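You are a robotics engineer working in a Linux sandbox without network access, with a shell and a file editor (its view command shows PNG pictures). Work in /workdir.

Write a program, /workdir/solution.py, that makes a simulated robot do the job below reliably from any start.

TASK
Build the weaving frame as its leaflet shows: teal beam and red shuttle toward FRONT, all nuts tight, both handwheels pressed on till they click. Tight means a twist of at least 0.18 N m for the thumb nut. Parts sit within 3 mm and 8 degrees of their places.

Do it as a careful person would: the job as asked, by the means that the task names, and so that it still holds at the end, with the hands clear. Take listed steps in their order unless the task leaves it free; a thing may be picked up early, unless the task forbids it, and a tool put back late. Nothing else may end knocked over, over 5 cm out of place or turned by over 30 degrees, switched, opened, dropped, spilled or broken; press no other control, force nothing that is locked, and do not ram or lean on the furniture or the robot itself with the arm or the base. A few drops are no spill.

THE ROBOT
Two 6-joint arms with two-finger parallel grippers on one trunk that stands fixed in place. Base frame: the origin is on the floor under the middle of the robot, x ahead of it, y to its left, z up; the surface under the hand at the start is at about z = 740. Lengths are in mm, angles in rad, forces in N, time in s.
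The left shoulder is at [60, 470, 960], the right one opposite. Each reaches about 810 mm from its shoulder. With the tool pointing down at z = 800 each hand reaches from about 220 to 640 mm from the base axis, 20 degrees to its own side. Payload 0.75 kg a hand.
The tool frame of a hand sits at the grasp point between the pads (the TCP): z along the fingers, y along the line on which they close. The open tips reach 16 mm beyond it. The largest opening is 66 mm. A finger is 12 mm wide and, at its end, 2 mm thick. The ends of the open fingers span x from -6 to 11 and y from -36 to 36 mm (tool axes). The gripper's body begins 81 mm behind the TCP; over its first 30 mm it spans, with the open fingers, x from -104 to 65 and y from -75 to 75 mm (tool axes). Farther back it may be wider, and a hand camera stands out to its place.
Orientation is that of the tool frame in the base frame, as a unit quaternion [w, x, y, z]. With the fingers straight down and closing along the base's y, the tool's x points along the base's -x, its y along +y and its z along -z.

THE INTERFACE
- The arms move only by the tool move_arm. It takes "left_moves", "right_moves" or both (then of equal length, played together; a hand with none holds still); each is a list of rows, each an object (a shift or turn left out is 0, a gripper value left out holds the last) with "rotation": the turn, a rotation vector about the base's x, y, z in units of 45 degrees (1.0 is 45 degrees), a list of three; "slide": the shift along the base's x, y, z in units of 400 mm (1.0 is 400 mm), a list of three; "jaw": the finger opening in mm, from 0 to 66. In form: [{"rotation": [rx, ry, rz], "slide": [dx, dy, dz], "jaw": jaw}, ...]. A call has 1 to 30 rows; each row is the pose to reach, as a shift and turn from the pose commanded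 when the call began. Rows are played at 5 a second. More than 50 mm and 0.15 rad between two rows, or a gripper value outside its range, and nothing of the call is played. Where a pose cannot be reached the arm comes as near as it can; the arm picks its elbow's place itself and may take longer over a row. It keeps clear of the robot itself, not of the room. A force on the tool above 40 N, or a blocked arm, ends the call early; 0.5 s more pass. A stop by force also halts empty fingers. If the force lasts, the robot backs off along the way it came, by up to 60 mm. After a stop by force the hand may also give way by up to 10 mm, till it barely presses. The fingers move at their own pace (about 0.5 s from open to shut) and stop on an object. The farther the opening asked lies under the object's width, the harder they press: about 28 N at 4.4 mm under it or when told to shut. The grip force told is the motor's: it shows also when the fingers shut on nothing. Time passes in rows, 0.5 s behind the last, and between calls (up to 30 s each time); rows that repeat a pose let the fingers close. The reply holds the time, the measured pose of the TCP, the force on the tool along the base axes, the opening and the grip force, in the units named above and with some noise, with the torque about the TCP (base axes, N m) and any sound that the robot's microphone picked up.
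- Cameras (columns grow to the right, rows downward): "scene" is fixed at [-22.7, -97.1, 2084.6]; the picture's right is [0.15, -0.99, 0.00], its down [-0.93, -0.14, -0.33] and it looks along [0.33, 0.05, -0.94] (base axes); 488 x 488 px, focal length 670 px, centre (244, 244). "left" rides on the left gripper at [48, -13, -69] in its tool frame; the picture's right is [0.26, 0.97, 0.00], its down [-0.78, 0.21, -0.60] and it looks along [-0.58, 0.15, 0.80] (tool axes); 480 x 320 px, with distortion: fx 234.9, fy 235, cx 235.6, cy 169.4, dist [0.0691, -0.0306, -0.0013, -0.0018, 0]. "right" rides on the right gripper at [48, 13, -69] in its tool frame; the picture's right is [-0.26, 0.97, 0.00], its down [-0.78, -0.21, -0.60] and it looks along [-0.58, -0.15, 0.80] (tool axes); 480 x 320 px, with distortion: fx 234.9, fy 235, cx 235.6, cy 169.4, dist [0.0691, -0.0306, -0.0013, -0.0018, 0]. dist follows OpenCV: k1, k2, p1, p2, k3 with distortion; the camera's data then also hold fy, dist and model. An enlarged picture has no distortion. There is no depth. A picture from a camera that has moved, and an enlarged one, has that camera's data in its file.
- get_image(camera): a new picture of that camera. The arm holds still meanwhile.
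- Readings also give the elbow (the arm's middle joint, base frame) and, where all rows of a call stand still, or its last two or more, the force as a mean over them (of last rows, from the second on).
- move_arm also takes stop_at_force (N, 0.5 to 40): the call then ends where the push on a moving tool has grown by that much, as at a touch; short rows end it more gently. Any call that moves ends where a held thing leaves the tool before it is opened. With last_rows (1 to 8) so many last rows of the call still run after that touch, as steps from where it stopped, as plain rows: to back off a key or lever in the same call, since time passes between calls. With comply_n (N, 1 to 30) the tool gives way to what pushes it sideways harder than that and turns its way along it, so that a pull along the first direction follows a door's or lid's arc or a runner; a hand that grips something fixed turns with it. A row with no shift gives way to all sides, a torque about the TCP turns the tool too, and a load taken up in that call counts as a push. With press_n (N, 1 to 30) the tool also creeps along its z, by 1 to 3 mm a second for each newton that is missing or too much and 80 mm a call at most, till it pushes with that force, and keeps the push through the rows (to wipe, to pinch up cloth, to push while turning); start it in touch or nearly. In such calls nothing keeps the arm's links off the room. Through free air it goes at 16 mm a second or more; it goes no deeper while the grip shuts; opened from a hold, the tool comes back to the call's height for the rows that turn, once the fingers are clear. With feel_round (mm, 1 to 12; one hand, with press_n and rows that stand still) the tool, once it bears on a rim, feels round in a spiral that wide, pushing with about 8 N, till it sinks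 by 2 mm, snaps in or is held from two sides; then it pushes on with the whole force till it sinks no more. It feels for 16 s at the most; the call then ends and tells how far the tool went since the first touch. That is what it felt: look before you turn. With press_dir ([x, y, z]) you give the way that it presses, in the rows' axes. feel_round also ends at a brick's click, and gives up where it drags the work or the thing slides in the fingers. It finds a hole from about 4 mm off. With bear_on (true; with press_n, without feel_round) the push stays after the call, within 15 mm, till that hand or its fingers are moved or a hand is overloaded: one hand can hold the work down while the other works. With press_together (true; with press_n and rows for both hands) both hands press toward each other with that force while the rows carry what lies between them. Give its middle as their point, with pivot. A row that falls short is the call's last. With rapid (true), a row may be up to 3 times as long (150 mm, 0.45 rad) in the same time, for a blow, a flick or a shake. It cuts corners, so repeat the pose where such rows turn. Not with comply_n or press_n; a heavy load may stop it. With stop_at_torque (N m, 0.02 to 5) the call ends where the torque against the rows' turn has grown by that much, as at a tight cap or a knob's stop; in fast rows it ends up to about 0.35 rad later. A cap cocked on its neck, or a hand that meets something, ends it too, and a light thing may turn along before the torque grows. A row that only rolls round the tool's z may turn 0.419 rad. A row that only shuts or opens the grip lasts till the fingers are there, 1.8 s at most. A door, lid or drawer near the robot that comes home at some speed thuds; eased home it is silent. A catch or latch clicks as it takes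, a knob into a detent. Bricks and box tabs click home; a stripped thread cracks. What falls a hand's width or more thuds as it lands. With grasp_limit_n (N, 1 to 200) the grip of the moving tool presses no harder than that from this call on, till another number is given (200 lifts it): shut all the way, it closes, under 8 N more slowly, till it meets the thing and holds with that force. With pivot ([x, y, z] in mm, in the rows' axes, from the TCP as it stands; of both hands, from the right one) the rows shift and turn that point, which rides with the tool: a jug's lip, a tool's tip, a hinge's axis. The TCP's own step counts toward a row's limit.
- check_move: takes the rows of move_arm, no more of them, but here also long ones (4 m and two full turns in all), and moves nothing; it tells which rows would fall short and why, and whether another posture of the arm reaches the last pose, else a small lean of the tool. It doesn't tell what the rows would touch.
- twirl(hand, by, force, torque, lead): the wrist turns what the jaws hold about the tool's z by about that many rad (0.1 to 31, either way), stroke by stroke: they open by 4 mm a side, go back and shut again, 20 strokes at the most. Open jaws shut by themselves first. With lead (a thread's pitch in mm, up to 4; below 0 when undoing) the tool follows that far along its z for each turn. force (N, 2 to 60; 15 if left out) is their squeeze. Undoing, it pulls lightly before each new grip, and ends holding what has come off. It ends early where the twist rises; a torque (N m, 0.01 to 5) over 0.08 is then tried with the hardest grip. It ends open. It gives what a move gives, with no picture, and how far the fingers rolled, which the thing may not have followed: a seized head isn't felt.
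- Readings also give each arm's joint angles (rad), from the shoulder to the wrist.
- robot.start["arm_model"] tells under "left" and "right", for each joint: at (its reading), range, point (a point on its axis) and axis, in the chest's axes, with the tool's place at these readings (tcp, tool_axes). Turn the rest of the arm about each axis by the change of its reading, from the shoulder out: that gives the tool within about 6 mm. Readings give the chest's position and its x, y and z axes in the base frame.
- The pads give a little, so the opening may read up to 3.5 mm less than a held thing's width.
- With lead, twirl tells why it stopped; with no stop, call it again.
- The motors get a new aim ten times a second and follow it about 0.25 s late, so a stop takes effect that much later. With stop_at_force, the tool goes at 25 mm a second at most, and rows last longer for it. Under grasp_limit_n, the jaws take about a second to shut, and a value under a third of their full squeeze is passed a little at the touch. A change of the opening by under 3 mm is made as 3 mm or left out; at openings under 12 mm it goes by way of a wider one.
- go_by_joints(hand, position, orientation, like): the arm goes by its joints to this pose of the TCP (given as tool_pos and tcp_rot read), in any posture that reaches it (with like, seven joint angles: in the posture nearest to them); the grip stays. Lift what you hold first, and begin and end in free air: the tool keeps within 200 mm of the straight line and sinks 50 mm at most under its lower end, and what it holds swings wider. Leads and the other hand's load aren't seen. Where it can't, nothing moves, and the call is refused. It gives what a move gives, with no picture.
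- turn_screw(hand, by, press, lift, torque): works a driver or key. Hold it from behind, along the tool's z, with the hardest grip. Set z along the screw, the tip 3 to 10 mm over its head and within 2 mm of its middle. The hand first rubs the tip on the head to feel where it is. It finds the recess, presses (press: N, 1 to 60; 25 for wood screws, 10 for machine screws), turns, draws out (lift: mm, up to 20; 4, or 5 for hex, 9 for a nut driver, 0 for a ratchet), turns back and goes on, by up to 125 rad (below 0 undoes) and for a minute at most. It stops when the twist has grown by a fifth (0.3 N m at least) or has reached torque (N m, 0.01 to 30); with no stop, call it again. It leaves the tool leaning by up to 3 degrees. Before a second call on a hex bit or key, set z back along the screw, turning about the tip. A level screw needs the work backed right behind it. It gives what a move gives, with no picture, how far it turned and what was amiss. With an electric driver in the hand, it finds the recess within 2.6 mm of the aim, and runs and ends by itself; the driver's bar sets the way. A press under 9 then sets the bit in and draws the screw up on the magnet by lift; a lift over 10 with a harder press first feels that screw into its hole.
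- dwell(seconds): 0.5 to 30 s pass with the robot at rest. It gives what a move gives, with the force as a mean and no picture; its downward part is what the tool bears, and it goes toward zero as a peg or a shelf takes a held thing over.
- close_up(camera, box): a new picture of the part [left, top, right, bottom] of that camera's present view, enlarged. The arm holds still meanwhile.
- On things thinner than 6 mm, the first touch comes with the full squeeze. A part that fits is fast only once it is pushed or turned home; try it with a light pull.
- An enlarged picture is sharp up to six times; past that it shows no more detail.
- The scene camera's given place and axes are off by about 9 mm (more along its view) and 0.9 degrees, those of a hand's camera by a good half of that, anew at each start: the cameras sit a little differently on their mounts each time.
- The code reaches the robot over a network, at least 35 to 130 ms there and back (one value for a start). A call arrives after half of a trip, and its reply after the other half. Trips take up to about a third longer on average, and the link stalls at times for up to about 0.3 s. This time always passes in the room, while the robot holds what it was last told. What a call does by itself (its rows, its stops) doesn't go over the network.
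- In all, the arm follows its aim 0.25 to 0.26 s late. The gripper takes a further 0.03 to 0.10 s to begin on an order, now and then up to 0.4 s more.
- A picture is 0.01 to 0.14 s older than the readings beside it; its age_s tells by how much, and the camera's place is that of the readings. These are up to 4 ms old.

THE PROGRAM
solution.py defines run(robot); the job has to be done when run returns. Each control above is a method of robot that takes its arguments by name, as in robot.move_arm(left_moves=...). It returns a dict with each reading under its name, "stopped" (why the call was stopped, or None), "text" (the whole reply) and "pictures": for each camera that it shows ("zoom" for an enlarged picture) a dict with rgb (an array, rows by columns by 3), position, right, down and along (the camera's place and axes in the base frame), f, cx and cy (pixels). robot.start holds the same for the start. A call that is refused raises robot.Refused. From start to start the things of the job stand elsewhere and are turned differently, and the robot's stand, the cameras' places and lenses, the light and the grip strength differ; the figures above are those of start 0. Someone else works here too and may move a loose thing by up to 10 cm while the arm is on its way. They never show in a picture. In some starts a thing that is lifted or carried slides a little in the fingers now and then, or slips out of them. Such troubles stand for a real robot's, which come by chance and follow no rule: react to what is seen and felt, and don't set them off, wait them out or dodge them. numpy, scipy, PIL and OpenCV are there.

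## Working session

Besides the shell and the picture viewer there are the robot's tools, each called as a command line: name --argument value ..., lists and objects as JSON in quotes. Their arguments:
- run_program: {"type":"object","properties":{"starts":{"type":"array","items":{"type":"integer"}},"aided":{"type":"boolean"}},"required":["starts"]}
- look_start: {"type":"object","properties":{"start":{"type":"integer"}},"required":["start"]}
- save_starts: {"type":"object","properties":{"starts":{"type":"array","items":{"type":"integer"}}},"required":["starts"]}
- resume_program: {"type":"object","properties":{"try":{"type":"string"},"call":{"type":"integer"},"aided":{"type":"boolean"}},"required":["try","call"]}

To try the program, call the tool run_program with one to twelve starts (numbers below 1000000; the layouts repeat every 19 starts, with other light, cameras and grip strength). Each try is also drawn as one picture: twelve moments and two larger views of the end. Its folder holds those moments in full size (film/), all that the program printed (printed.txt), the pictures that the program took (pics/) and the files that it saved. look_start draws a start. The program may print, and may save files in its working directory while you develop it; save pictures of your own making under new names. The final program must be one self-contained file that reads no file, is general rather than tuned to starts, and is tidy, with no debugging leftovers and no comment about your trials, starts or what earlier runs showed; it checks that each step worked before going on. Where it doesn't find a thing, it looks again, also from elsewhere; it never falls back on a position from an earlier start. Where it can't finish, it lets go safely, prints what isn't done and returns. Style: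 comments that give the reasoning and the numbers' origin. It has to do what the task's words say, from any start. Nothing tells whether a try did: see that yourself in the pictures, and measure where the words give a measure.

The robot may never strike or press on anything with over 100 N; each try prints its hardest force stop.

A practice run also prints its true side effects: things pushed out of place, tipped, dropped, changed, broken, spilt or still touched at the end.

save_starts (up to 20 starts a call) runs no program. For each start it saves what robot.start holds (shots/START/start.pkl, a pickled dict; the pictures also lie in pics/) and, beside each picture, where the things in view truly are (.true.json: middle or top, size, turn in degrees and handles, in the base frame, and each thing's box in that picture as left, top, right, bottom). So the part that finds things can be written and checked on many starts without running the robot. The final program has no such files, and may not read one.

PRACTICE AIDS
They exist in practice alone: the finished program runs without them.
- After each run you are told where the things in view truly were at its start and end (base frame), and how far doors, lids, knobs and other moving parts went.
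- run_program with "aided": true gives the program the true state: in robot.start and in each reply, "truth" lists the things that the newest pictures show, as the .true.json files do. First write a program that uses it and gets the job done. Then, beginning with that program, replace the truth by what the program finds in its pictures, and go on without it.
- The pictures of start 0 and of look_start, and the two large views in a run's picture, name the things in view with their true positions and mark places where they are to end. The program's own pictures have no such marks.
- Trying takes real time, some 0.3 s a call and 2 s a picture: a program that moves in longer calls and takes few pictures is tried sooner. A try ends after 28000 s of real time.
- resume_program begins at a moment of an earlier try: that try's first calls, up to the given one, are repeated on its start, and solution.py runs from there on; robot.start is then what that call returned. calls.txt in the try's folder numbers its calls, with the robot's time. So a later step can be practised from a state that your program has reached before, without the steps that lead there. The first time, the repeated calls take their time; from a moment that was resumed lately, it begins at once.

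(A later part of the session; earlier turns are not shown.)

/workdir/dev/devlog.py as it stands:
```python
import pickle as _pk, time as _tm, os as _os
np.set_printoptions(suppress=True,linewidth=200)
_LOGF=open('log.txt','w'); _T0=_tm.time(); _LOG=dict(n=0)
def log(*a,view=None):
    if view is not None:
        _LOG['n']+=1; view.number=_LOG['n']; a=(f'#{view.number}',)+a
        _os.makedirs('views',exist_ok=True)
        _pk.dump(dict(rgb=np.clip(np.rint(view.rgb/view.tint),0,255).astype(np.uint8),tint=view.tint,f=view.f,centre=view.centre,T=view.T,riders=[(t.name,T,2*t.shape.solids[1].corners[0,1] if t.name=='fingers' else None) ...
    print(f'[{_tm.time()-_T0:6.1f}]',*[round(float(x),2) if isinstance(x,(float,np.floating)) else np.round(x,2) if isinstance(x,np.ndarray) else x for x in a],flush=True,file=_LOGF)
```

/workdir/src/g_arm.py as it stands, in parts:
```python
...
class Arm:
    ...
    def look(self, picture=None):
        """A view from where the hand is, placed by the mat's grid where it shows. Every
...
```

run_program --starts '[23,24,25,27,29,31,36,26,28,34]'

```text
start 23: the program ran to its end; ended at 58 s after 44 calls; force stops 0; side effects: none; picture: runs/011_start23/film.png
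truly, at the start (base frame, mm): frame base middle [415.0, -80.0, 790.0], turned -90.0 degrees; frame side middle [500.0, 177.0, 771.0], turned -87.0 degrees; frame side middle [420.0, 137.0, 771.0], turned -89.0 degrees; teal cloth beam middle [407.0, -332.0, 771.0], turned 0.0 degrees; cream warp beam middle [473.0, -332.0, 771.0], turned 0.0 degrees; bearing cap middle [260.0, 315.0, 750.0], turned 141.0 degrees; bearing cap middle [351.0, 215.0, 756.0], turned -88.0 degrees; bearing cap middle [376.0, 276.0, 754.0], turned 174.0 degrees; bearing cap middle [542.0, 263.0, 757.0], turned 25.0 degrees; heddle middle [528.0, -325.0, 796.0], turned -90.0 degrees; shed stick middle [352.0, -325.0, 773.0], turned -90.0 degrees; red stick shuttle middle [305.0, -325.0, 773.0], turned -90.0 degrees; handwheel middle [246.0, -230.0, 772.0], turned -161.0 degrees; handwheel middle [246.0, -300.0, 772.0], turned -161.0 degrees; thumb nut middle [274.0, 201.0, 757.0], turned 126.0 degrees; thumb nut middle [255.0, 128.0, 757.0], turned -90.0 degrees
truly, at the end (base frame, mm): frame base middle [415.0, -80.0, 790.0], turned -90.0 degrees; frame side middle [500.0, 177.0, 771.0], turned -87.0 degrees; frame side middle [420.0, 137.0, 771.0], turned -89.0 degrees; teal cloth beam middle [407.0, -332.0, 771.0], turned 0.0 degrees; cream warp beam middle [473.0, -332.0, 771.0], turned 0.0 degrees; bearing cap middle [260.0, 315.0, 750.0], turned 141.0 degrees; bearing cap middle [351.0, 215.0, 756.0], turned -88.0 degrees; bearing cap middle [376.0, 276.0, 754.0], turned 174.0 degrees; bearing cap middle [542.0, 263.0, 757.0], turned 25.0 degrees; heddle middle [528.0, -325.0, 796.0], turned -90.0 degrees; shed stick middle [352.0, -325.0, 773.0], turned -90.0 degrees; red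 stick shuttle middle [305.0, -325.0, 773.0], turned -90.0 degrees; handwheel middle [246.0, -230.0, 772.0], turned -161.0 degrees; handwheel middle [246.0, -300.0, 772.0], turned -161.0 degrees; thumb nut middle [274.0, 201.0, 757.0], turned 126.0 degrees; thumb nut middle [255.0, 128.0, 757.0], turned -90.0 degrees

start 24: the program ran to its end; ended at 58 s after 44 calls; force stops 0; side effects: none; picture: runs/011_start24/film.png
truly, at the start (base frame, mm): frame base middle [515.0, 20.0, 790.0], turned -90.0 degrees; frame side middle [520.0, 175.0, 771.0], turned -91.0 degrees; frame side middle [520.0, 237.0, 771.0], turned -89.0 degrees; teal cloth beam middle [507.0, -232.0, 771.0], turned 0.0 degrees; cream warp beam middle [573.0, -232.0, 771.0], turned 0.0 degrees; bearing cap middle [379.0, 399.0, 752.0], turned -1.0 degrees; bearing cap middle [480.0, 372.0, 759.0], turned 132.0 degrees; bearing cap middle [604.0, 391.0, 750.0], turned -94.0 degrees; bearing cap middle [676.0, 301.0, 750.0], turned 11.0 degrees; heddle middle [628.0, -225.0, 796.0], turned -90.0 degrees; shed stick middle [452.0, -225.0, 773.0], turned -90.0 degrees; red stick shuttle middle [405.0, -225.0, 773.0], turned -90.0 degrees; handwheel middle [346.0, -130.0, 772.0], turned -161.0 degrees; handwheel middle [346.0, -200.0, 772.0], turned -161.0 degrees; thumb nut middle [355.0, 290.0, 757.0], turned -90.0 degrees; thumb nut middle [355.0, 240.0, 757.0], turned -135.0 degrees
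truly, at the end (base frame, mm): frame base middle [515.0, 20.0, 790.0], turned -90.0 degrees; frame side middle [520.0, 175.0, 771.0], turned -91.0 degrees; frame side middle [520.0, 237.0, 771.0], turned -89.0 degrees; teal cloth beam middle [507.0, -232.0, 771.0], turned 0.0 degrees; cream warp beam middle [573.0, -232.0, 771.0], turned 0.0 degrees; bearing cap middle [379.0, 399.0, 752.0], turned -1.0 degrees; bearing cap middle [480.0, 372.0, 759.0], turned 132.0 degrees; bearing cap middle [604.0, 391.0, 750.0], turned -94.0 degrees; bearing cap middle [676.0, 301.0, 750.0], turned 11.0 degrees; heddle middle [628.0, -225.0, 796.0], turned -90.0 degrees; shed stick middle [452.0, -225.0, 773.0], turned -90.0 degrees; red stick shuttle middle [405.0, -225.0, 773.0], turned -90.0 degrees; handwheel middle [346.0, -130.0, 772.0], turned -161.0 degrees; handwheel middle [346.0, -200.0, 772.0], turned -161.0 degrees; thumb nut middle [355.0, 290.0, 757.0], turned -90.0 degrees; thumb nut middle [355.0, 240.0, 757.0], turned -135.0 degrees

start 25: the program ran to its end; ended at 57 s after 44 calls; force stops 0; side effects: none; picture: runs/011_start25/film.png
truly, at the start (base frame, mm): frame base middle [515.0, -80.0, 790.0], turned -90.0 degrees; frame side middle [505.0, 43.0, 771.0], turned -85.0 degrees; frame side middle [520.0, 137.0, 771.0], turned -89.0 degrees; teal cloth beam middle [507.0, -332.0, 771.0], turned 0.0 degrees; cream warp beam middle [573.0, -332.0, 771.0], turned 0.0 degrees; bearing cap middle [358.0, 299.0, 747.0], turned 88.0 degrees; bearing cap middle [504.0, 223.0, 756.0], turned -86.0 degrees; bearing cap middle [490.0, 306.0, 750.0], turned 115.0 degrees; bearing cap middle [611.0, 227.0, 760.0], turned 0.0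 degrees; heddle middle [628.0, -325.0, 796.0], turned -90.0 degrees; shed stick middle [452.0, -325.0, 773.0], turned -90.0 degrees; red stick shuttle middle [405.0, -325.0, 773.0], turned -90.0 degrees; handwheel middle [346.0, -230.0, 772.0], turned -161.0 degrees; handwheel middle [346.0, -300.0, 772.0], turned -161.0 degrees; thumb nut middle [364.0, 197.0, 757.0], turned -124.0 degrees; thumb nut middle [355.0, 128.0, 757.0], turned -90.0 degrees
truly, at the end (base frame, mm): frame base middle [515.0, -80.0, 790.0], turned -90.0 degrees; frame side middle [505.0, 43.0, 771.0], turned -85.0 degrees; frame side middle [520.0, 137.0, 771.0], turned -89.0 degrees; teal cloth beam middle [507.0, -332.0, 771.0], turned 0.0 degrees; cream warp beam middle [573.0, -332.0, 771.0], turned 0.0 degrees; bearing cap middle [358.0, 299.0, 747.0], turned 88.0 degrees; bearing cap middle [504.0, 223.0, 756.0], turned -86.0 degrees; bearing cap middle [490.0, 306.0, 750.0], turned 115.0 degrees; bearing cap middle [611.0, 227.0, 760.0], turned 0.0 degrees; heddle middle [628.0, -325.0, 796.0], turned -90.0 degrees; shed stick middle [452.0, -325.0, 773.0], turned -90.0 degrees; red stick shuttle middle [405.0, -325.0, 773.0], turned -90.0 degrees; handwheel middle [346.0, -230.0, 772.0], turned -161.0 degrees; thumb nut middle [364.0, 197.0, 757.0], turned -124.0 degrees; thumb nut middle [355.0, 128.0, 757.0], turned -90.0 degrees; thumb nut middle [355.0, 66.0, 757.0], turned -90.0 degrees

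start 27: the program ran to its end; ended at 57 s after 44 calls; force stops 0; side effects: none; picture: runs/011_start27/film.png
truly, at the start (base frame, mm): frame base middle [415.0, 20.0, 790.0], turned -90.0 degrees; frame side middle [420.0, 175.0, 771.0], turned -91.0 degrees; frame side middle [420.0, 237.0, 771.0], turned -89.0 degrees; teal cloth beam middle [407.0, -232.0, 771.0], turned 0.0 degrees; cream warp beam middle [473.0, -232.0, 771.0], turned 0.0 degrees; bearing cap middle [320.0, 298.0, 760.0], turned -103.0 degrees; bearing cap middle [397.0, 361.0, 760.0], turned 168.0 degrees; bearing cap middle [523.0, 290.0, 759.0], turned -51.0 degrees; heddle middle [528.0, -225.0, 796.0], turned -90.0 degrees; shed stick middle [352.0, -225.0, 773.0], turned -90.0 degrees; red stick shuttle middle [305.0, -225.0, 773.0], turned -90.0 degrees; handwheel middle [246.0, -130.0, 772.0], turned -161.0 degrees; handwheel middle [246.0, -200.0, 772.0], turned -161.0 degrees; thumb nut middle [255.0, 290.0, 757.0], turned -90.0 degrees; thumb nut middle [255.0, 228.0, 757.0], turned -90.0 degrees; thumb nut middle [255.0, 166.0, 757.0], turned -90.0 degrees
truly, at the end (base frame, mm): frame base middle [415.0, 20.0, 790.0], turned -90.0 degrees; frame side middle [420.0, 175.0, 771.0], turned -91.0 degrees; frame side middle [420.0, 237.0, 771.0], turned -89.0 degrees; teal cloth beam middle [407.0, -232.0, 771.0], turned 0.0 degrees; cream warp beam middle [473.0, -232.0, 771.0], turned 0.0 degrees; bearing cap middle [320.0, 298.0, 760.0], turned -103.0 degrees; bearing cap middle [505.0, 404.0, 750.0], turned 76.0 degrees; bearing cap middle [397.0, 361.0, 760.0], turned 168.0 degrees; bearing cap middle [523.0, 290.0, 759.0], turned -51.0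 degrees; heddle middle [528.0, -225.0, 796.0], turned -90.0 degrees; shed stick middle [352.0, -225.0, 773.0], turned -90.0 degrees; red stick shuttle middle [305.0, -225.0, 773.0], turned -90.0 degrees; handwheel middle [246.0, -130.0, 772.0], turned -161.0 degrees; handwheel middle [246.0, -200.0, 772.0], turned -161.0 degrees; thumb nut middle [255.0, 290.0, 757.0], turned -90.0 degrees; thumb nut middle [255.0, 228.0, 757.0], turned -90.0 degrees

start 29: the program ran to its end; ended at 61 s after 44 calls; force stops 0; side effects: none; picture: runs/011_start29/film.png
truly, at the start (base frame, mm): frame base middle [465.0, -80.0, 790.0], turned -90.0 degrees; frame side middle [454.0, 68.0, 771.0], turned 97.0 degrees; frame side middle [470.0, 137.0, 771.0], turned -89.0 degrees; teal cloth beam middle [457.0, -332.0, 771.0], turned 0.0 degrees; cream warp beam middle [523.0, -332.0, 771.0], turned 0.0 degrees; bearing cap middle [487.0, 315.0, 749.0], turned -94.0 degrees; bearing cap middle [340.0, 273.0, 756.0], turned -81.0 degrees; bearing cap middle [528.0, 212.0, 759.0], turned 138.0 degrees; bearing cap middle [601.0, 196.0, 755.0], turned 106.0 degrees; heddle middle [578.0, -325.0, 796.0], turned -90.0 degrees; shed stick middle [402.0, -325.0, 773.0], turned -90.0 degrees; red stick shuttle middle [355.0, -325.0, 773.0], turned -90.0 degrees; handwheel middle [296.0, -230.0, 772.0], turned -161.0 degrees; handwheel middle [296.0, -300.0, 772.0], turned -161.0 degrees; thumb nut middle [309.0, 171.0, 757.0], turned -61.0 degrees; thumb nut middle [305.0, 128.0, 757.0], turned -90.0 degrees
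truly, at the end (base frame, mm): frame base middle [465.0, -80.0, 790.0], turned -90.0 degrees; frame side middle [454.0, 68.0, 771.0], turned 97.0 degrees; frame side middle [470.0, 137.0, 771.0], turned -89.0 degrees; teal cloth beam middle [457.0, -332.0, 771.0], turned 0.0 degrees; cream warp beam middle [523.0, -332.0, 771.0], turned 0.0 degrees; bearing cap middle [487.0, 315.0, 749.0], turned -94.0 degrees; bearing cap middle [340.0, 273.0, 756.0], turned -81.0 degrees; bearing cap middle [528.0, 212.0, 759.0], turned 138.0 degrees; bearing cap middle [601.0, 196.0, 755.0], turned 106.0 degrees; heddle middle [578.0, -325.0, 796.0], turned -90.0 degrees; shed stick middle [402.0, -325.0, 773.0], turned -90.0 degrees; red stick shuttle middle [355.0, -325.0, 773.0], turned -90.0 degrees; handwheel middle [296.0, -230.0, 772.0], turned -161.0 degrees; handwheel middle [296.0, -300.0, 772.0], turned -161.0 degrees; thumb nut middle [309.0, 171.0, 757.0], turned -61.0 degrees; thumb nut middle [305.0, 128.0, 757.0], turned -90.0 degrees

start 31: the program ran to its end; ended at 58 s after 44 calls; force stops 0; side effects: none; picture: runs/011_start31/film.png
truly, at the start (base frame, mm): frame base middle [465.0, 20.0, 790.0], turned -90.0 degrees; frame side middle [470.0, 175.0, 771.0], turned -91.0 degrees; frame side middle [470.0, 237.0, 771.0], turned -89.0 degrees; teal cloth beam middle [457.0, -232.0, 771.0], turned 0.0 degrees; cream warp beam middle [523.0, -232.0, 771.0], turned 0.0 degrees; bearing cap middle [361.0, 351.0, 759.0], turned 171.0 degrees; bearing cap middle [494.0, 406.0, 750.0], turned -82.0 degrees; bearing cap middle [473.0, 320.0, 756.0], turned -104.0 degrees; bearing cap middle [581.0, 352.0, 760.0], turned 156.0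 degrees; heddle middle [578.0, -225.0, 796.0], turned -90.0 degrees; shed stick middle [402.0, -225.0, 773.0], turned -90.0 degrees; red stick shuttle middle [355.0, -225.0, 773.0], turned -90.0 degrees; handwheel middle [296.0, -130.0, 772.0], turned -161.0 degrees; handwheel middle [296.0, -200.0, 772.0], turned -161.0 degrees; thumb nut middle [306.0, 309.0, 757.0], turned -116.0 degrees; thumb nut middle [305.0, 228.0, 757.0], turned -90.0 degrees
truly, at the end (base frame, mm): frame base middle [465.0, 20.0, 790.0], turned -90.0 degrees; frame side middle [470.0, 175.0, 771.0], turned -91.0 degrees; frame side middle [470.0, 237.0, 771.0], turned -89.0 degrees; teal cloth beam middle [457.0, -232.0, 771.0], turned 0.0 degrees; cream warp beam middle [523.0, -232.0, 771.0], turned 0.0 degrees; bearing cap middle [361.0, 351.0, 759.0], turned 171.0 degrees; bearing cap middle [494.0, 406.0, 750.0], turned -82.0 degrees; bearing cap middle [473.0, 320.0, 756.0], turned -104.0 degrees; bearing cap middle [581.0, 352.0, 760.0], turned 156.0 degrees; heddle middle [578.0, -225.0, 796.0], turned -90.0 degrees; shed stick middle [402.0, -225.0, 773.0], turned -90.0 degrees; red stick shuttle middle [355.0, -225.0, 773.0], turned -90.0 degrees; handwheel middle [296.0, -130.0, 772.0], turned -161.0 degrees; handwheel middle [296.0, -200.0, 772.0], turned -161.0 degrees; thumb nut middle [306.0, 309.0, 757.0], turned -116.0 degrees; thumb nut middle [305.0, 228.0, 757.0], turned -90.0 degrees

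start 36: the program ran to its end; ended at 58 s after 44 calls; force stops 0; side effects: none; picture: runs/011_start36/film.png
truly, at the start (base frame, mm): frame base middle [415.0, -80.0, 790.0], turned -90.0 degrees; frame side middle [420.0, 75.0, 771.0], turned -91.0 degrees; frame side middle [420.0, 137.0, 771.0], turned -89.0 degrees; teal cloth beam middle [407.0, -332.0, 771.0], turned 0.0 degrees; cream warp beam middle [473.0, -332.0, 771.0], turned 0.0 degrees; bearing cap middle [435.0, 208.0, 760.0], turned -144.0 degrees; bearing cap middle [351.0, 309.0, 750.0], turned 99.0 degrees; bearing cap middle [454.0, 290.0, 751.0], turned 155.0 degrees; bearing cap middle [573.0, 267.0, 749.0], turned 17.0 degrees; heddle middle [528.0, -325.0, 796.0], turned -90.0 degrees; shed stick middle [352.0, -325.0, 773.0], turned -90.0 degrees; red stick shuttle middle [305.0, -325.0, 773.0], turned -90.0 degrees; handwheel middle [246.0, -230.0, 772.0], turned -161.0 degrees; handwheel middle [246.0, -300.0, 772.0], turned -161.0 degrees; thumb nut middle [255.0, 190.0, 757.0], turned -90.0 degrees; thumb nut middle [255.0, 128.0, 757.0], turned -90.0 degrees
truly, at the end (base frame, mm): frame base middle [415.0, -80.0, 790.0], turned -90.0 degrees; frame side middle [420.0, 75.0, 771.0], turned -91.0 degrees; frame side middle [420.0, 137.0, 771.0], turned -89.0 degrees; teal cloth beam middle [407.0, -332.0, 771.0], turned 0.0 degrees; cream warp beam middle [473.0, -332.0, 771.0], turned 0.0 degrees; bearing cap middle [435.0, 208.0, 760.0], turned -144.0 degrees; bearing cap middle [351.0, 309.0, 750.0], turned 99.0 degrees; bearing cap middle [454.0, 290.0, 751.0], turned 155.0 degrees; bearing cap middle [573.0, 267.0, 749.0], turned 17.0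 degrees; heddle middle [528.0, -325.0, 796.0], turned -90.0 degrees; shed stick middle [352.0, -325.0, 773.0], turned -90.0 degrees; red stick shuttle middle [305.0, -325.0, 773.0], turned -90.0 degrees; handwheel middle [246.0, -230.0, 772.0], turned -161.0 degrees; handwheel middle [246.0, -300.0, 772.0], turned -161.0 degrees; thumb nut middle [255.0, 190.0, 757.0], turned -90.0 degrees; thumb nut middle [255.0, 128.0, 757.0], turned -90.0 degrees

start 26: the program ran to its end; ended at 59 s after 44 calls; force stops 0; side effects: none; picture: runs/011_start26/film.png
truly, at the start (base frame, mm): frame base middle [453.0, 2.0, 790.0], turned 92.0 degrees; frame side middle [470.0, 175.0, 771.0], turned -91.0 degrees; frame side middle [453.0, 220.0, 771.0], turned 93.0 degrees; teal cloth beam middle [457.0, -232.0, 771.0], turned 0.0 degrees; cream warp beam middle [523.0, -232.0, 771.0], turned 0.0 degrees; bearing cap middle [304.0, 348.0, 756.0], turned 74.0 degrees; bearing cap middle [426.0, 366.0, 759.0], turned 104.0 degrees; bearing cap middle [518.0, 275.0, 756.0], turned 96.0 degrees; bearing cap middle [587.0, 300.0, 760.0], turned 32.0 degrees; heddle middle [578.0, -225.0, 796.0], turned -90.0 degrees; shed stick middle [402.0, -225.0, 773.0], turned -90.0 degrees; red stick shuttle middle [355.0, -225.0, 773.0], turned -90.0 degrees; handwheel middle [296.0, -130.0, 772.0], turned -161.0 degrees; handwheel middle [296.0, -200.0, 772.0], turned -161.0 degrees; thumb nut middle [305.0, 290.0, 757.0], turned -90.0 degrees; thumb nut middle [301.0, 243.0, 757.0], turned 119.0 degrees
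truly, at the end (base frame, mm): frame base middle [453.0, 2.0, 790.0], turned 92.0 degrees; frame side middle [470.0, 175.0, 771.0], turned -91.0 degrees; frame side middle [453.0, 220.0, 771.0], turned 93.0 degrees; teal cloth beam middle [457.0, -232.0, 771.0], turned 0.0 degrees; cream warp beam middle [523.0, -232.0, 771.0], turned 0.0 degrees; bearing cap middle [304.0, 348.0, 756.0], turned 74.0 degrees; bearing cap middle [426.0, 366.0, 759.0], turned 104.0 degrees; bearing cap middle [518.0, 275.0, 756.0], turned 96.0 degrees; bearing cap middle [587.0, 300.0, 760.0], turned 32.0 degrees; heddle middle [578.0, -225.0, 796.0], turned -90.0 degrees; shed stick middle [402.0, -225.0, 773.0], turned -90.0 degrees; red stick shuttle middle [355.0, -225.0, 773.0], turned -90.0 degrees; handwheel middle [296.0, -130.0, 772.0], turned -161.0 degrees; handwheel middle [296.0, -200.0, 772.0], turned -161.0 degrees; thumb nut middle [305.0, 290.0, 757.0], turned -90.0 degrees; thumb nut middle [301.0, 243.0, 757.0], turned 119.0 degrees

start 28: the program crashed; ended at 33 s after 23 calls; force stops 0; side effects: none; picture: runs/011_start28/film.png
truly, at the start (base frame, mm): frame base middle [500.0, 31.0, 790.0], turned 180.0 degrees; frame side middle [470.0, 185.0, 771.0], turned -92.0 degrees; frame side middle [471.0, 247.0, 771.0], turned -90.0 degrees; teal cloth beam middle [452.0, -222.0, 771.0], turned 0.0 degrees; cream warp beam middle [518.0, -222.0, 771.0], turned 0.0 degrees; bearing cap middle [379.0, 313.0, 760.0], turned -175.0 degrees; bearing cap middle [438.0, 409.0, 747.0], turned -89.0 degrees; bearing cap middle [458.0, 337.0, 760.0], turned -4.0 degrees; bearing cap middle [590.0, 327.0, 759.0], turned 114.0 degrees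; heddle middle [573.0, -217.0, 796.0], turned -91.0 degrees; shed stick middle [397.0, -214.0, 773.0], turned -91.0 degrees; red stick shuttle middle [350.0, -214.0, 773.0], turned -91.0 degrees; handwheel middle [292.0, -118.0, 772.0], turned -162.0 degrees; handwheel middle [291.0, -188.0, 772.0], turned -162.0 degrees; thumb nut middle [325.0, 290.0, 757.0], turned 90.0 degrees; thumb nut middle [306.0, 240.0, 757.0], turned -91.0 degrees
truly, at the end (base frame, mm): frame base middle [500.0, 31.0, 790.0], turned 180.0 degrees; frame side middle [470.0, 185.0, 771.0], turned -92.0 degrees; frame side middle [471.0, 247.0, 771.0], turned -90.0 degrees; teal cloth beam middle [452.0, -222.0, 771.0], turned 0.0 degrees; cream warp beam middle [518.0, -222.0, 771.0], turned 0.0 degrees; bearing cap middle [379.0, 313.0, 760.0], turned -175.0 degrees; bearing cap middle [438.0, 409.0, 747.0], turned -89.0 degrees; bearing cap middle [458.0, 337.0, 760.0], turned -4.0 degrees; bearing cap middle [590.0, 327.0, 759.0], turned 114.0 degrees; heddle middle [573.0, -217.0, 796.0], turned -91.0 degrees; shed stick middle [397.0, -214.0, 773.0], turned -91.0 degrees; red stick shuttle middle [350.0, -214.0, 773.0], turned -91.0 degrees; handwheel middle [292.0, -118.0, 772.0], turned -162.0 degrees; handwheel middle [291.0, -188.0, 772.0], turned -162.0 degrees; thumb nut middle [325.0, 290.0, 757.0], turned 90.0 degrees; thumb nut middle [306.0, 240.0, 757.0], turned -91.0 degrees
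Traceback (most recent call last):
  File "solution.py", line 1303, in run
    b.calibrate(arm)
    ~~~~~~~~~~~^^^^^
  File "solution.py", line 1269, in calibrate
    self.travel(arm, self.viewpoints(arm, np.array([-120, side * 290.0, 0]), 290, 0)[0])
    ~~~~~~~~~~~^^^^^^^^^^^^^^^^^^^^^^^^^^^^^^^^^^^^^^^^^^^^^^^^^^^^^^^^^^^^^^^^^^^^^^^^^
  File "solution.py", line 1220, in travel
    raise Trouble(f"no free way for the {arm.name} arm")
<run_path>.Trouble: no free way for the right arm

start 34: the program ran to its end; ended at 58 s after 44 calls; force stops 0; side effects: none; picture: runs/011_start34/film.png
truly, at the start (base frame, mm): frame base middle [515.0, 70.0, 790.0], turned -90.0 degrees; frame side middle [520.0, 225.0, 771.0], turned -91.0 degrees; frame side middle [520.0, 287.0, 771.0], turned -89.0 degrees; teal cloth beam middle [507.0, -182.0, 771.0], turned 0.0 degrees; cream warp beam middle [573.0, -182.0, 771.0], turned 0.0 degrees; bearing cap middle [347.0, 399.0, 756.0], turned 120.0 degrees; bearing cap middle [498.0, 439.0, 751.0], turned -103.0 degrees; bearing cap middle [608.0, 454.0, 747.0], turned -87.0 degrees; bearing cap middle [611.0, 377.0, 760.0], turned 0.0 degrees; heddle middle [628.0, -175.0, 796.0], turned -90.0 degrees; shed stick middle [452.0, -175.0, 773.0], turned -90.0 degrees; red stick shuttle middle [405.0, -175.0, 773.0], turned -90.0 degrees; handwheel middle [346.0, -80.0, 772.0], turned -161.0 degrees; handwheel middle [346.0, -150.0, 772.0], turned -161.0 degrees; thumb nut middle [355.0, 340.0, 757.0], turned -90.0 degrees; thumb nut middle [355.0, 278.0, 757.0], turned -90.0 degrees
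truly, at the end (base frame, mm): frame base middle [515.0, 70.0, 790.0], turned -90.0 degrees; frame side middle [520.0, 225.0, 771.0], turned -91.0 degrees; frame side middle [520.0, 287.0, 771.0], turned -89.0 degrees; teal cloth beam middle [507.0, -182.0, 771.0], turned 0.0 degrees; cream warp beam middle [573.0, -182.0, 771.0], turned 0.0 degrees; bearing cap middle [347.0, 399.0, 756.0], turned 120.0 degrees; bearing cap middle [498.0, 439.0, 751.0], turned -103.0 degrees; bearing cap middle [608.0, 454.0, 747.0], turned -87.0 degrees; bearing cap middle [611.0, 377.0, 760.0], turned 0.0 degrees; heddle middle [628.0, -175.0, 796.0], turned -90.0 degrees; shed stick middle [452.0, -175.0, 773.0], turned -90.0 degrees; red stick shuttle middle [405.0, -175.0, 773.0], turned -90.0 degrees; handwheel middle [346.0, -80.0, 772.0], turned -161.0 degrees; handwheel middle [346.0, -150.0, 772.0], turned -161.0 degrees; thumb nut middle [355.0, 340.0, 757.0], turned -90.0 degrees; thumb nut middle [355.0, 278.0, 757.0], turned -90.0 degrees
```

```bash
cd /workdir; for d in runs/011*; do echo $d $(grep -c "look.*True" $d/log.txt) $(grep "look.*False" $d/log.txt | awk '{print $3}') $(grep mount $d/log.txt | awk '{print $NF}') chi $(grep "look.*True" $d/log.txt | awk '{print $NF}') $(tail -1 $d/log.txt); done
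```

```text
runs/011_start23 16 0.98 0.95 chi 2 0 0 0 1 1 3 1 0 1 1 2 1 0 0 3 [ 85.5] stand [-379.7 80.62 -747.85] [-379.53 78.62 -750.15]
runs/011_start24 16 0.98 0.96 chi 1 0 1 1 1 1 2 2 1 1 1 1 1 1 1 0 [ 74.6] stand [-477.89 -19.32 -748.06] [-477.47 -19.96 -749.41]
runs/011_start25 16 0.98 0.87 chi 4 0 1 4 9 2 37 7 1 2 5 3 11 3 4 4 [ 83.6] stand [-497.35 79.97 -749.57] [-482.7 83.89 -747.53]
runs/011_start26 16 0.88 0.96 chi 2 2 1 0 1 1 3 1 3 0 1 1 1 1 6 4 [ 83.1] stand [-425.41 -17.6 -748.96] [-431.2 -17.32 -747.29]
runs/011_start27 16 0.94 0.94 chi 1 1 2 4 1 1 3 2 1 0 2 1 1 1 1 3 [ 83.0] stand [-388.7 -20.76 -747.67] [-391.62 -18.49 -749.8 ]
runs/011_start28 8 0.85 chi 3 1 1 0 1 1 1 1 [ 42.7] left [ -2.74 -0.33 8.26 -23.15 37.07 39.2 -0.51 -1.62 -1.17 3.19 35.67 0.02 1.85 -1.61 3.77 -0.08 -0.17 -0.01 0.82 0.23 0.53]
runs/011_start29 15 #1 0.95 0.96 chi 2 0 2 0 1 3 1 3 1 1 2 1 1 1 0 [ 75.6] stand [-417.99 80.15 -748.75] [-435.28 82.7 -748.6 ]
runs/011_start31 16 0.92 0.93 chi 2 3 1 5 1 2 3 1 1 0 2 1 1 2 8 1 [ 79.8] stand [-444.17 -21.07 -746.74] [-439.9 -17.3 -748.91]
runs/011_start34 16 0.77 0.93 chi 3 3 1 7 15 22 88 28 1 0 1 0 0 1 1 1 [ 82.4] stand [-466.76 -55.43 -749.94] [-477.41 -70.92 -747.76]
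runs/011_start36 16 0.97 0.97 chi 1 0 2 3 1 2 1 5 1 0 2 1 1 1 2 1 [ 83.1] stand [-388.03 80.9 -749.25] [-384.11 79.85 -750.18]
```

```bash
cd /workdir && ls -la . src dev runs && wc -l src/*.py && cat mk.sh && cat src/a_geometry.py src/b_solids.py
```

```text
.:
total 104
drwxr-xr-x  8 agent agent  4096 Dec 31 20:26 .
drwxr-xr-x 22 root  root   4096 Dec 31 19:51 ..
drwxr-xr-x  2 agent agent  4096 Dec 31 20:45 dev
-rwxr-xr-x  1 agent agent   127 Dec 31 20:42 mk.sh
-rw-r--r--  1 agent agent   738 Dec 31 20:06 mont.py
drwxr-xr-x  2 agent agent  4096 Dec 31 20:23 pics
drwxr-xr-x 22 agent agent  4096 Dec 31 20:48 runs
drwxr-xr-x 21 agent agent  4096 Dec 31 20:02 shots
-rw-r--r--  1 agent agent 63808 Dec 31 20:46 solution.py
drwxr-xr-x  2 agent agent  4096 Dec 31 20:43 src
drwxr-xr-x  3 agent agent  4096 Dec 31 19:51 start0

dev:
total 67112
drwxr-xr-x 2 agent agent     4096 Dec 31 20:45 .
drwxr-xr-x 8 agent agent     4096 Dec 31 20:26 ..
-rw-r--r-- 1 agent agent     6253 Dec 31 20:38 ba.pkl
-rw-r--r-- 1 agent agent     3662 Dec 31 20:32 ba.py
-rw-r--r-- 1 agent agent     3198 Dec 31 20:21 basic.py
-rw-r--r-- 1 agent agent      655 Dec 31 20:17 cam.py
-rw-r--r-- 1 agent agent     1314 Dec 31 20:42 core.py
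-rw-r--r-- 1 agent agent      786 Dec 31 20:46 devlog.py
-rw-r--r-- 1 agent agent     1263 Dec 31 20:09 e1.py
-rw-r--r-- 1 agent agent      419 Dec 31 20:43 e10.py
-rw-r--r-- 1 agent agent      746 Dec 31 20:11 e2.py
-rw-r--r-- 1 agent agent      968 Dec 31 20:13 e3.py
-rw-r--r-- 1 agent agent     2443 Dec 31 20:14 e4.py
-rw-r--r-- 1 agent agent      981 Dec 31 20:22 e5.py
-rw-r--r-- 1 agent agent 57644404 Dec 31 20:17 geo0.pkl
-rw-r--r-- 1 agent agent   694520 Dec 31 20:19 geo0_T.pkl
-rw-r--r-- 1 agent agent     6920 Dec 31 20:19 grid0.py
-rw-r--r-- 1 agent agent 10236720 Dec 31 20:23 grip0.pkl
-rw-r--r-- 1 agent agent      943 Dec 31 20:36 mounts0.pkl
-rw-r--r-- 1 agent agent     3575 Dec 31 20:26 pshapes.py
-rw-r--r-- 1 agent agent      675 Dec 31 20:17 show.py
-rw-r--r-- 1 agent agent      339 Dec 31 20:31 t1.py
-rw-r--r-- 1 agent agent     1353 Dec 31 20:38 t10.py
-rw-r--r-- 1 agent agent     1209 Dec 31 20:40 t11.py
-rw-r--r-- 1 agent agent      752 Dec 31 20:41 t12.py
-rw-r--r-- 1 agent agent     1496 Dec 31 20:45 t13.py
-rw-r--r-- 1 agent agent      531 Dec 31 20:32 t2.py
-rw-r--r-- 1 agent agent      551 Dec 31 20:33 t3.py
-rw-r--r-- 1 agent agent      420 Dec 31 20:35 t4.py
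-rw-r--r-- 1 agent agent      941 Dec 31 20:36 t5.py
-rw-r--r-- 1 agent agent      435 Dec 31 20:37 t6.py
-rw-r--r-- 1 agent agent     3024 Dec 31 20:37 t7.py
-rw-r--r-- 1 agent agent      997 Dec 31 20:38 t8.py
-rw-r--r-- 1 agent agent      148 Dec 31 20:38 t9.py
-rw-r--r-- 1 agent agent     1148 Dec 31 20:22 v5.py

runs:
total 88
drwxr-xr-x 22 agent agent 4096 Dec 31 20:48 .
drwxr-xr-x  8 agent agent 4096 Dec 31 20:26 ..
drwxr-xr-x  4 agent agent 4096 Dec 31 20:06 002_start0
drwxr-xr-x  4 agent agent 4096 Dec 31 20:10 003_start0
drwxr-xr-x  4 agent agent 4096 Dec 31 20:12 004_start0
drwxr-xr-x  4 agent agent 4096 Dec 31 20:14 005_start0
drwxr-xr-x  4 agent agent 4096 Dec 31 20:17 006_start0
drwxr-xr-x  4 agent agent 4096 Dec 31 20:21 007_start0
drwxr-xr-x  4 agent agent 4096 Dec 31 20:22 008_start0
drwxr-xr-x  4 agent agent 4096 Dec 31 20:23 009_start0
drwxr-xr-x  5 agent agent 4096 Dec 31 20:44 010_start0
drwxr-xr-x  5 agent agent 4096 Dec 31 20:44 010_start14
drwxr-xr-x  5 agent agent 4096 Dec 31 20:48 011_start23
drwxr-xr-x  5 agent agent 4096 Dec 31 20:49 011_start24
drwxr-xr-x  5 agent agent 4096 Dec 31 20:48 011_start25
drwxr-xr-x  5 agent agent 4096 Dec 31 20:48 011_start26
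drwxr-xr-x  5 agent agent 4096 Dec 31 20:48 011_start27
drwxr-xr-x  5 agent agent 4096 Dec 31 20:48 011_start28
drwxr-xr-x  5 agent agent 4096 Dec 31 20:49 011_start29
drwxr-xr-x  5 agent agent 4096 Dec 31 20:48 011_start31
drwxr-xr-x  5 agent agent 4096 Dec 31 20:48 011_start34
drwxr-xr-x  5 agent agent 4096 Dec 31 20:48 011_start36

src:
total 88
drwxr-xr-x 2 agent agent  4096 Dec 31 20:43 .
drwxr-xr-x 8 agent agent  4096 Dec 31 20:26 ..
-rw-r--r-- 1 agent agent  2023 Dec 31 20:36 a_geometry.py
-rw-r--r-- 1 agent agent  4298 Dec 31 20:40 b_solids.py
-rw-r--r-- 1 agent agent  4794 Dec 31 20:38 b_things.py
-rw-r--r-- 1 agent agent  5942 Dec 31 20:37 c_kinematics.py
-rw-r--r-- 1 agent agent 14378 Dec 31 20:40 d_edges.py
-rw-r--r-- 1 agent agent 11095 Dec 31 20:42 e_locate.py
-rw-r--r-- 1 agent agent  5210 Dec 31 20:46 f_room.py
-rw-r--r-- 1 agent agent  7667 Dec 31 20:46 g_arm.py
-rw-r--r-- 1 agent agent  7196 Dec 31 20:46 h_bench.py
   79 src/a_geometry.py
   94 src/b_solids.py
   98 src/b_things.py
  124 src/c_kinematics.py
  284 src/d_edges.py
  214 src/e_locate.py
  103 src/f_room.py
  158 src/g_arm.py
  136 src/h_bench.py
 1290 total
#!/bin/bash
# development build: sources + log helper + an experiment
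cd /workdir; cat src/*.py dev/devlog.py $@ > solution.py
import itertools

import cv2
import numpy as np
from scipy.spatial.transform import Rotation

# ======================================================================================
# Poses. Lengths are in mm; angles are in rad unless a name or comment says degrees.
# ======================================================================================

DEG = np.pi / 180
EX, EY, EZ = np.eye(3)


def turn(vector):
    """Rotation matrix of a rotation vector."""
    return cv2.Rodrigues(np.array(vector, float))[0]


def turn_of(matrix):
    """Rotation vector of a rotation matrix or a pose, or of each in a row of them."""
    return Rotation.from_matrix(matrix[..., :3, :3]).as_rotvec()


def pose(position=(0, 0, 0), rotation=None):
    T = np.eye(4)
    T[:3, 3] = position
    if rotation is not None:
        T[:3, :3] = rotation
    return T


def shift(x=0.0, y=0.0, z=0.0):
    return pose((x, y, z))


def spin(axis, angle):
    return pose(rotation=turn(np.asarray(axis) * angle))


def flat(x, y, z, yaw):
    return shift(x, y, z) @ spin(EZ, yaw)


def inverse(T):
    return pose(-T[:3, :3].T @ T[:3, 3], T[:3, :3].T)


def carry(T, points):
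    return np.asarray(points, float) @ T[:3, :3].T + T[:3, 3]


def yaw_of(T):
    return np.arctan2(T[1, 0] - T[0, 1], T[0, 0] + T[1, 1])


def wrap(angle):
    return (angle + np.pi) % (2 * np.pi) - np.pi


def unit(v):
    return v / np.maximum(np.linalg.norm(v, axis=-1, keepdims=True), 1e-12)


def nudge(T, step):
    """T shifted by step[:3] and turned about its own origin by step[3:] (outer axes)."""
    return pose(T[:3, 3] + step[:3], turn(step[3:]) @ T[:3, :3])


def gap(T_from, T_to):
    """The step that nudges one pose onto the other."""
    turned = T_to[..., :3, :3] @ T_from[..., :3, :3].swapaxes(-1, -2)
    return np.concatenate([T_to[..., :3, 3] - T_from[..., :3, 3], turn_of(turned)], -1)


def size_of(step):
    """A step's length in mm and its turn in degrees."""
    return np.linalg.norm(step[:3]), np.linalg.norm(step[3:]) / DEG


# ======================================================================================
# Shapes. Every thing is a set of convex solids, which serve to predict the edges in a
# picture, to tell what hides what, and to keep the hands clear.
# ======================================================================================

# Colours of upward faces, read from pictures whose colour cast was taken out on the mat.
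COLOURS = {
    "mat": (92, 117, 148), "wood": (212, 180, 130), "board": (204, 161, 111),
    "walnut": (152, 112, 84), "brass": (175, 139, 62), "teal": (73, 158, 161),
    "cream": (235, 235, 218), "red": (147, 55, 57), "black": (66, 65, 63),
    "hole": (44, 34, 27), "steel": (200, 200, 200), "label": (98, 158, 158),
    "mirror": (125, 110, 90), "table": (204, 176, 130), "finger": (50, 48, 45),
}
MATERIALS = list(COLOURS)
PALETTE = np.array(list(COLOURS.values()), float)


class Solid:
    """A convex solid lofted through rings that have the same number of corners."""

    def __init__(self, rings, material):
        rings = np.array(rings, float)
        count, n = rings.shape[:2]
        self.material = MATERIALS.index(material)
        self.corners = rings.reshape(-1, 3)
        faces = [list(range(n)), [(count - 1) * n + i for i in range(n)]]
        for r, i in itertools.product(range(count - 1), range(n)):
            j = (i + 1) % n
            faces.append([r * n + i, r * n + j, (r + 1) * n + j, (r + 1) * n + i])
        middle = self.corners.mean(0)
        normals, shared = [], {}
        for k, face in enumerate(faces):
            p = self.corners[face] - self.corners[face].mean(0)
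            normal = unit(np.cross(p, np.roll(p, -1, 0)).sum(0))
            normals.append(normal * np.sign(normal @ (self.corners[face].mean(0) - middle)))
            for a, b in zip(face, face[1:] + face[:1]):
                shared.setdefault((min(a, b), max(a, b)), []).append(k)
        self.normals = np.array(normals)
        self.offsets = (self.corners @ self.normals.T).max(0)
        self.ends = self.corners[np.array(list(shared))]
        self.sides = self.normals[np.array(list(shared.values()))]


def box(x, y, z, material):
    """A box between the limits given for each axis."""
    ring = [(x[0], y[0]), (x[1], y[0]), (x[1], y[1]), (x[0], y[1])]
    return Solid([[(a, b, c) for a, b in ring] for c in z], material)


def lathe(axis, profile, material, at=(0, 0, 0), n=24):
    """A round solid along a local axis; the profile lists (place on the axis, radius)."""
    angles = (np.arange(n) + 0.5) * 2 * np.pi / n
    # The corners stand out as far as the facets fall short of the circle.
    circle = np.stack([np.cos(angles), np.sin(angles)], 1) * 2 / (1 + np.cos(np.pi / n))
    rings = [np.roll(np.c_[np.full(n, s), circle * r], axis, 1) + at for s, r in profile]
    return Solid(rings, material)


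def both(half):
    return (-half, half)


class Shape:
    def __init__(self, solids):
        self.solids = solids
        self.ends = np.concatenate([s.ends for s in solids])
        self.sides = np.concatenate([s.sides for s in solids])
        self.owner = np.concatenate([np.full(len(s.ends), k) for k, s in enumerate(solids)])
        # Facets that meet at under 35 degrees stand for a round surface: no crease shows.
        self.round = (self.sides[:, 0] * self.sides[:, 1]).sum(1) > np.cos(35 * DEG)
        self.corners = np.concatenate([s.corners for s in solids])
        self.low, self.high = self.corners.min(0), self.corners.max(0)
        self.middle = (self.low + self.high) / 2
        self.radius = np.linalg.norm(self.corners - self.middle, axis=1).max()
        self.centres = np.array([s.corners.mean(0) for s in solids])
        self.radii = np.array([np.linalg.norm(s.corners - c, axis=1).max()
                               for s, c in zip(solids, self.centres)])


class Thing:
    """A shape with a pose: in the room, or in the tool frame of the arm that holds it."""

    def __init__(self, name, shape, T=None, holder=None):
        self.name, self.shape, self.T, self.holder = name, shape, T, holder

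    @property
    def world(self):
        return self.T if self.holder is None else self.holder.tool @ self.T

    @property
    def middle(self):
        return carry(self.world, self.shape.middle)
```

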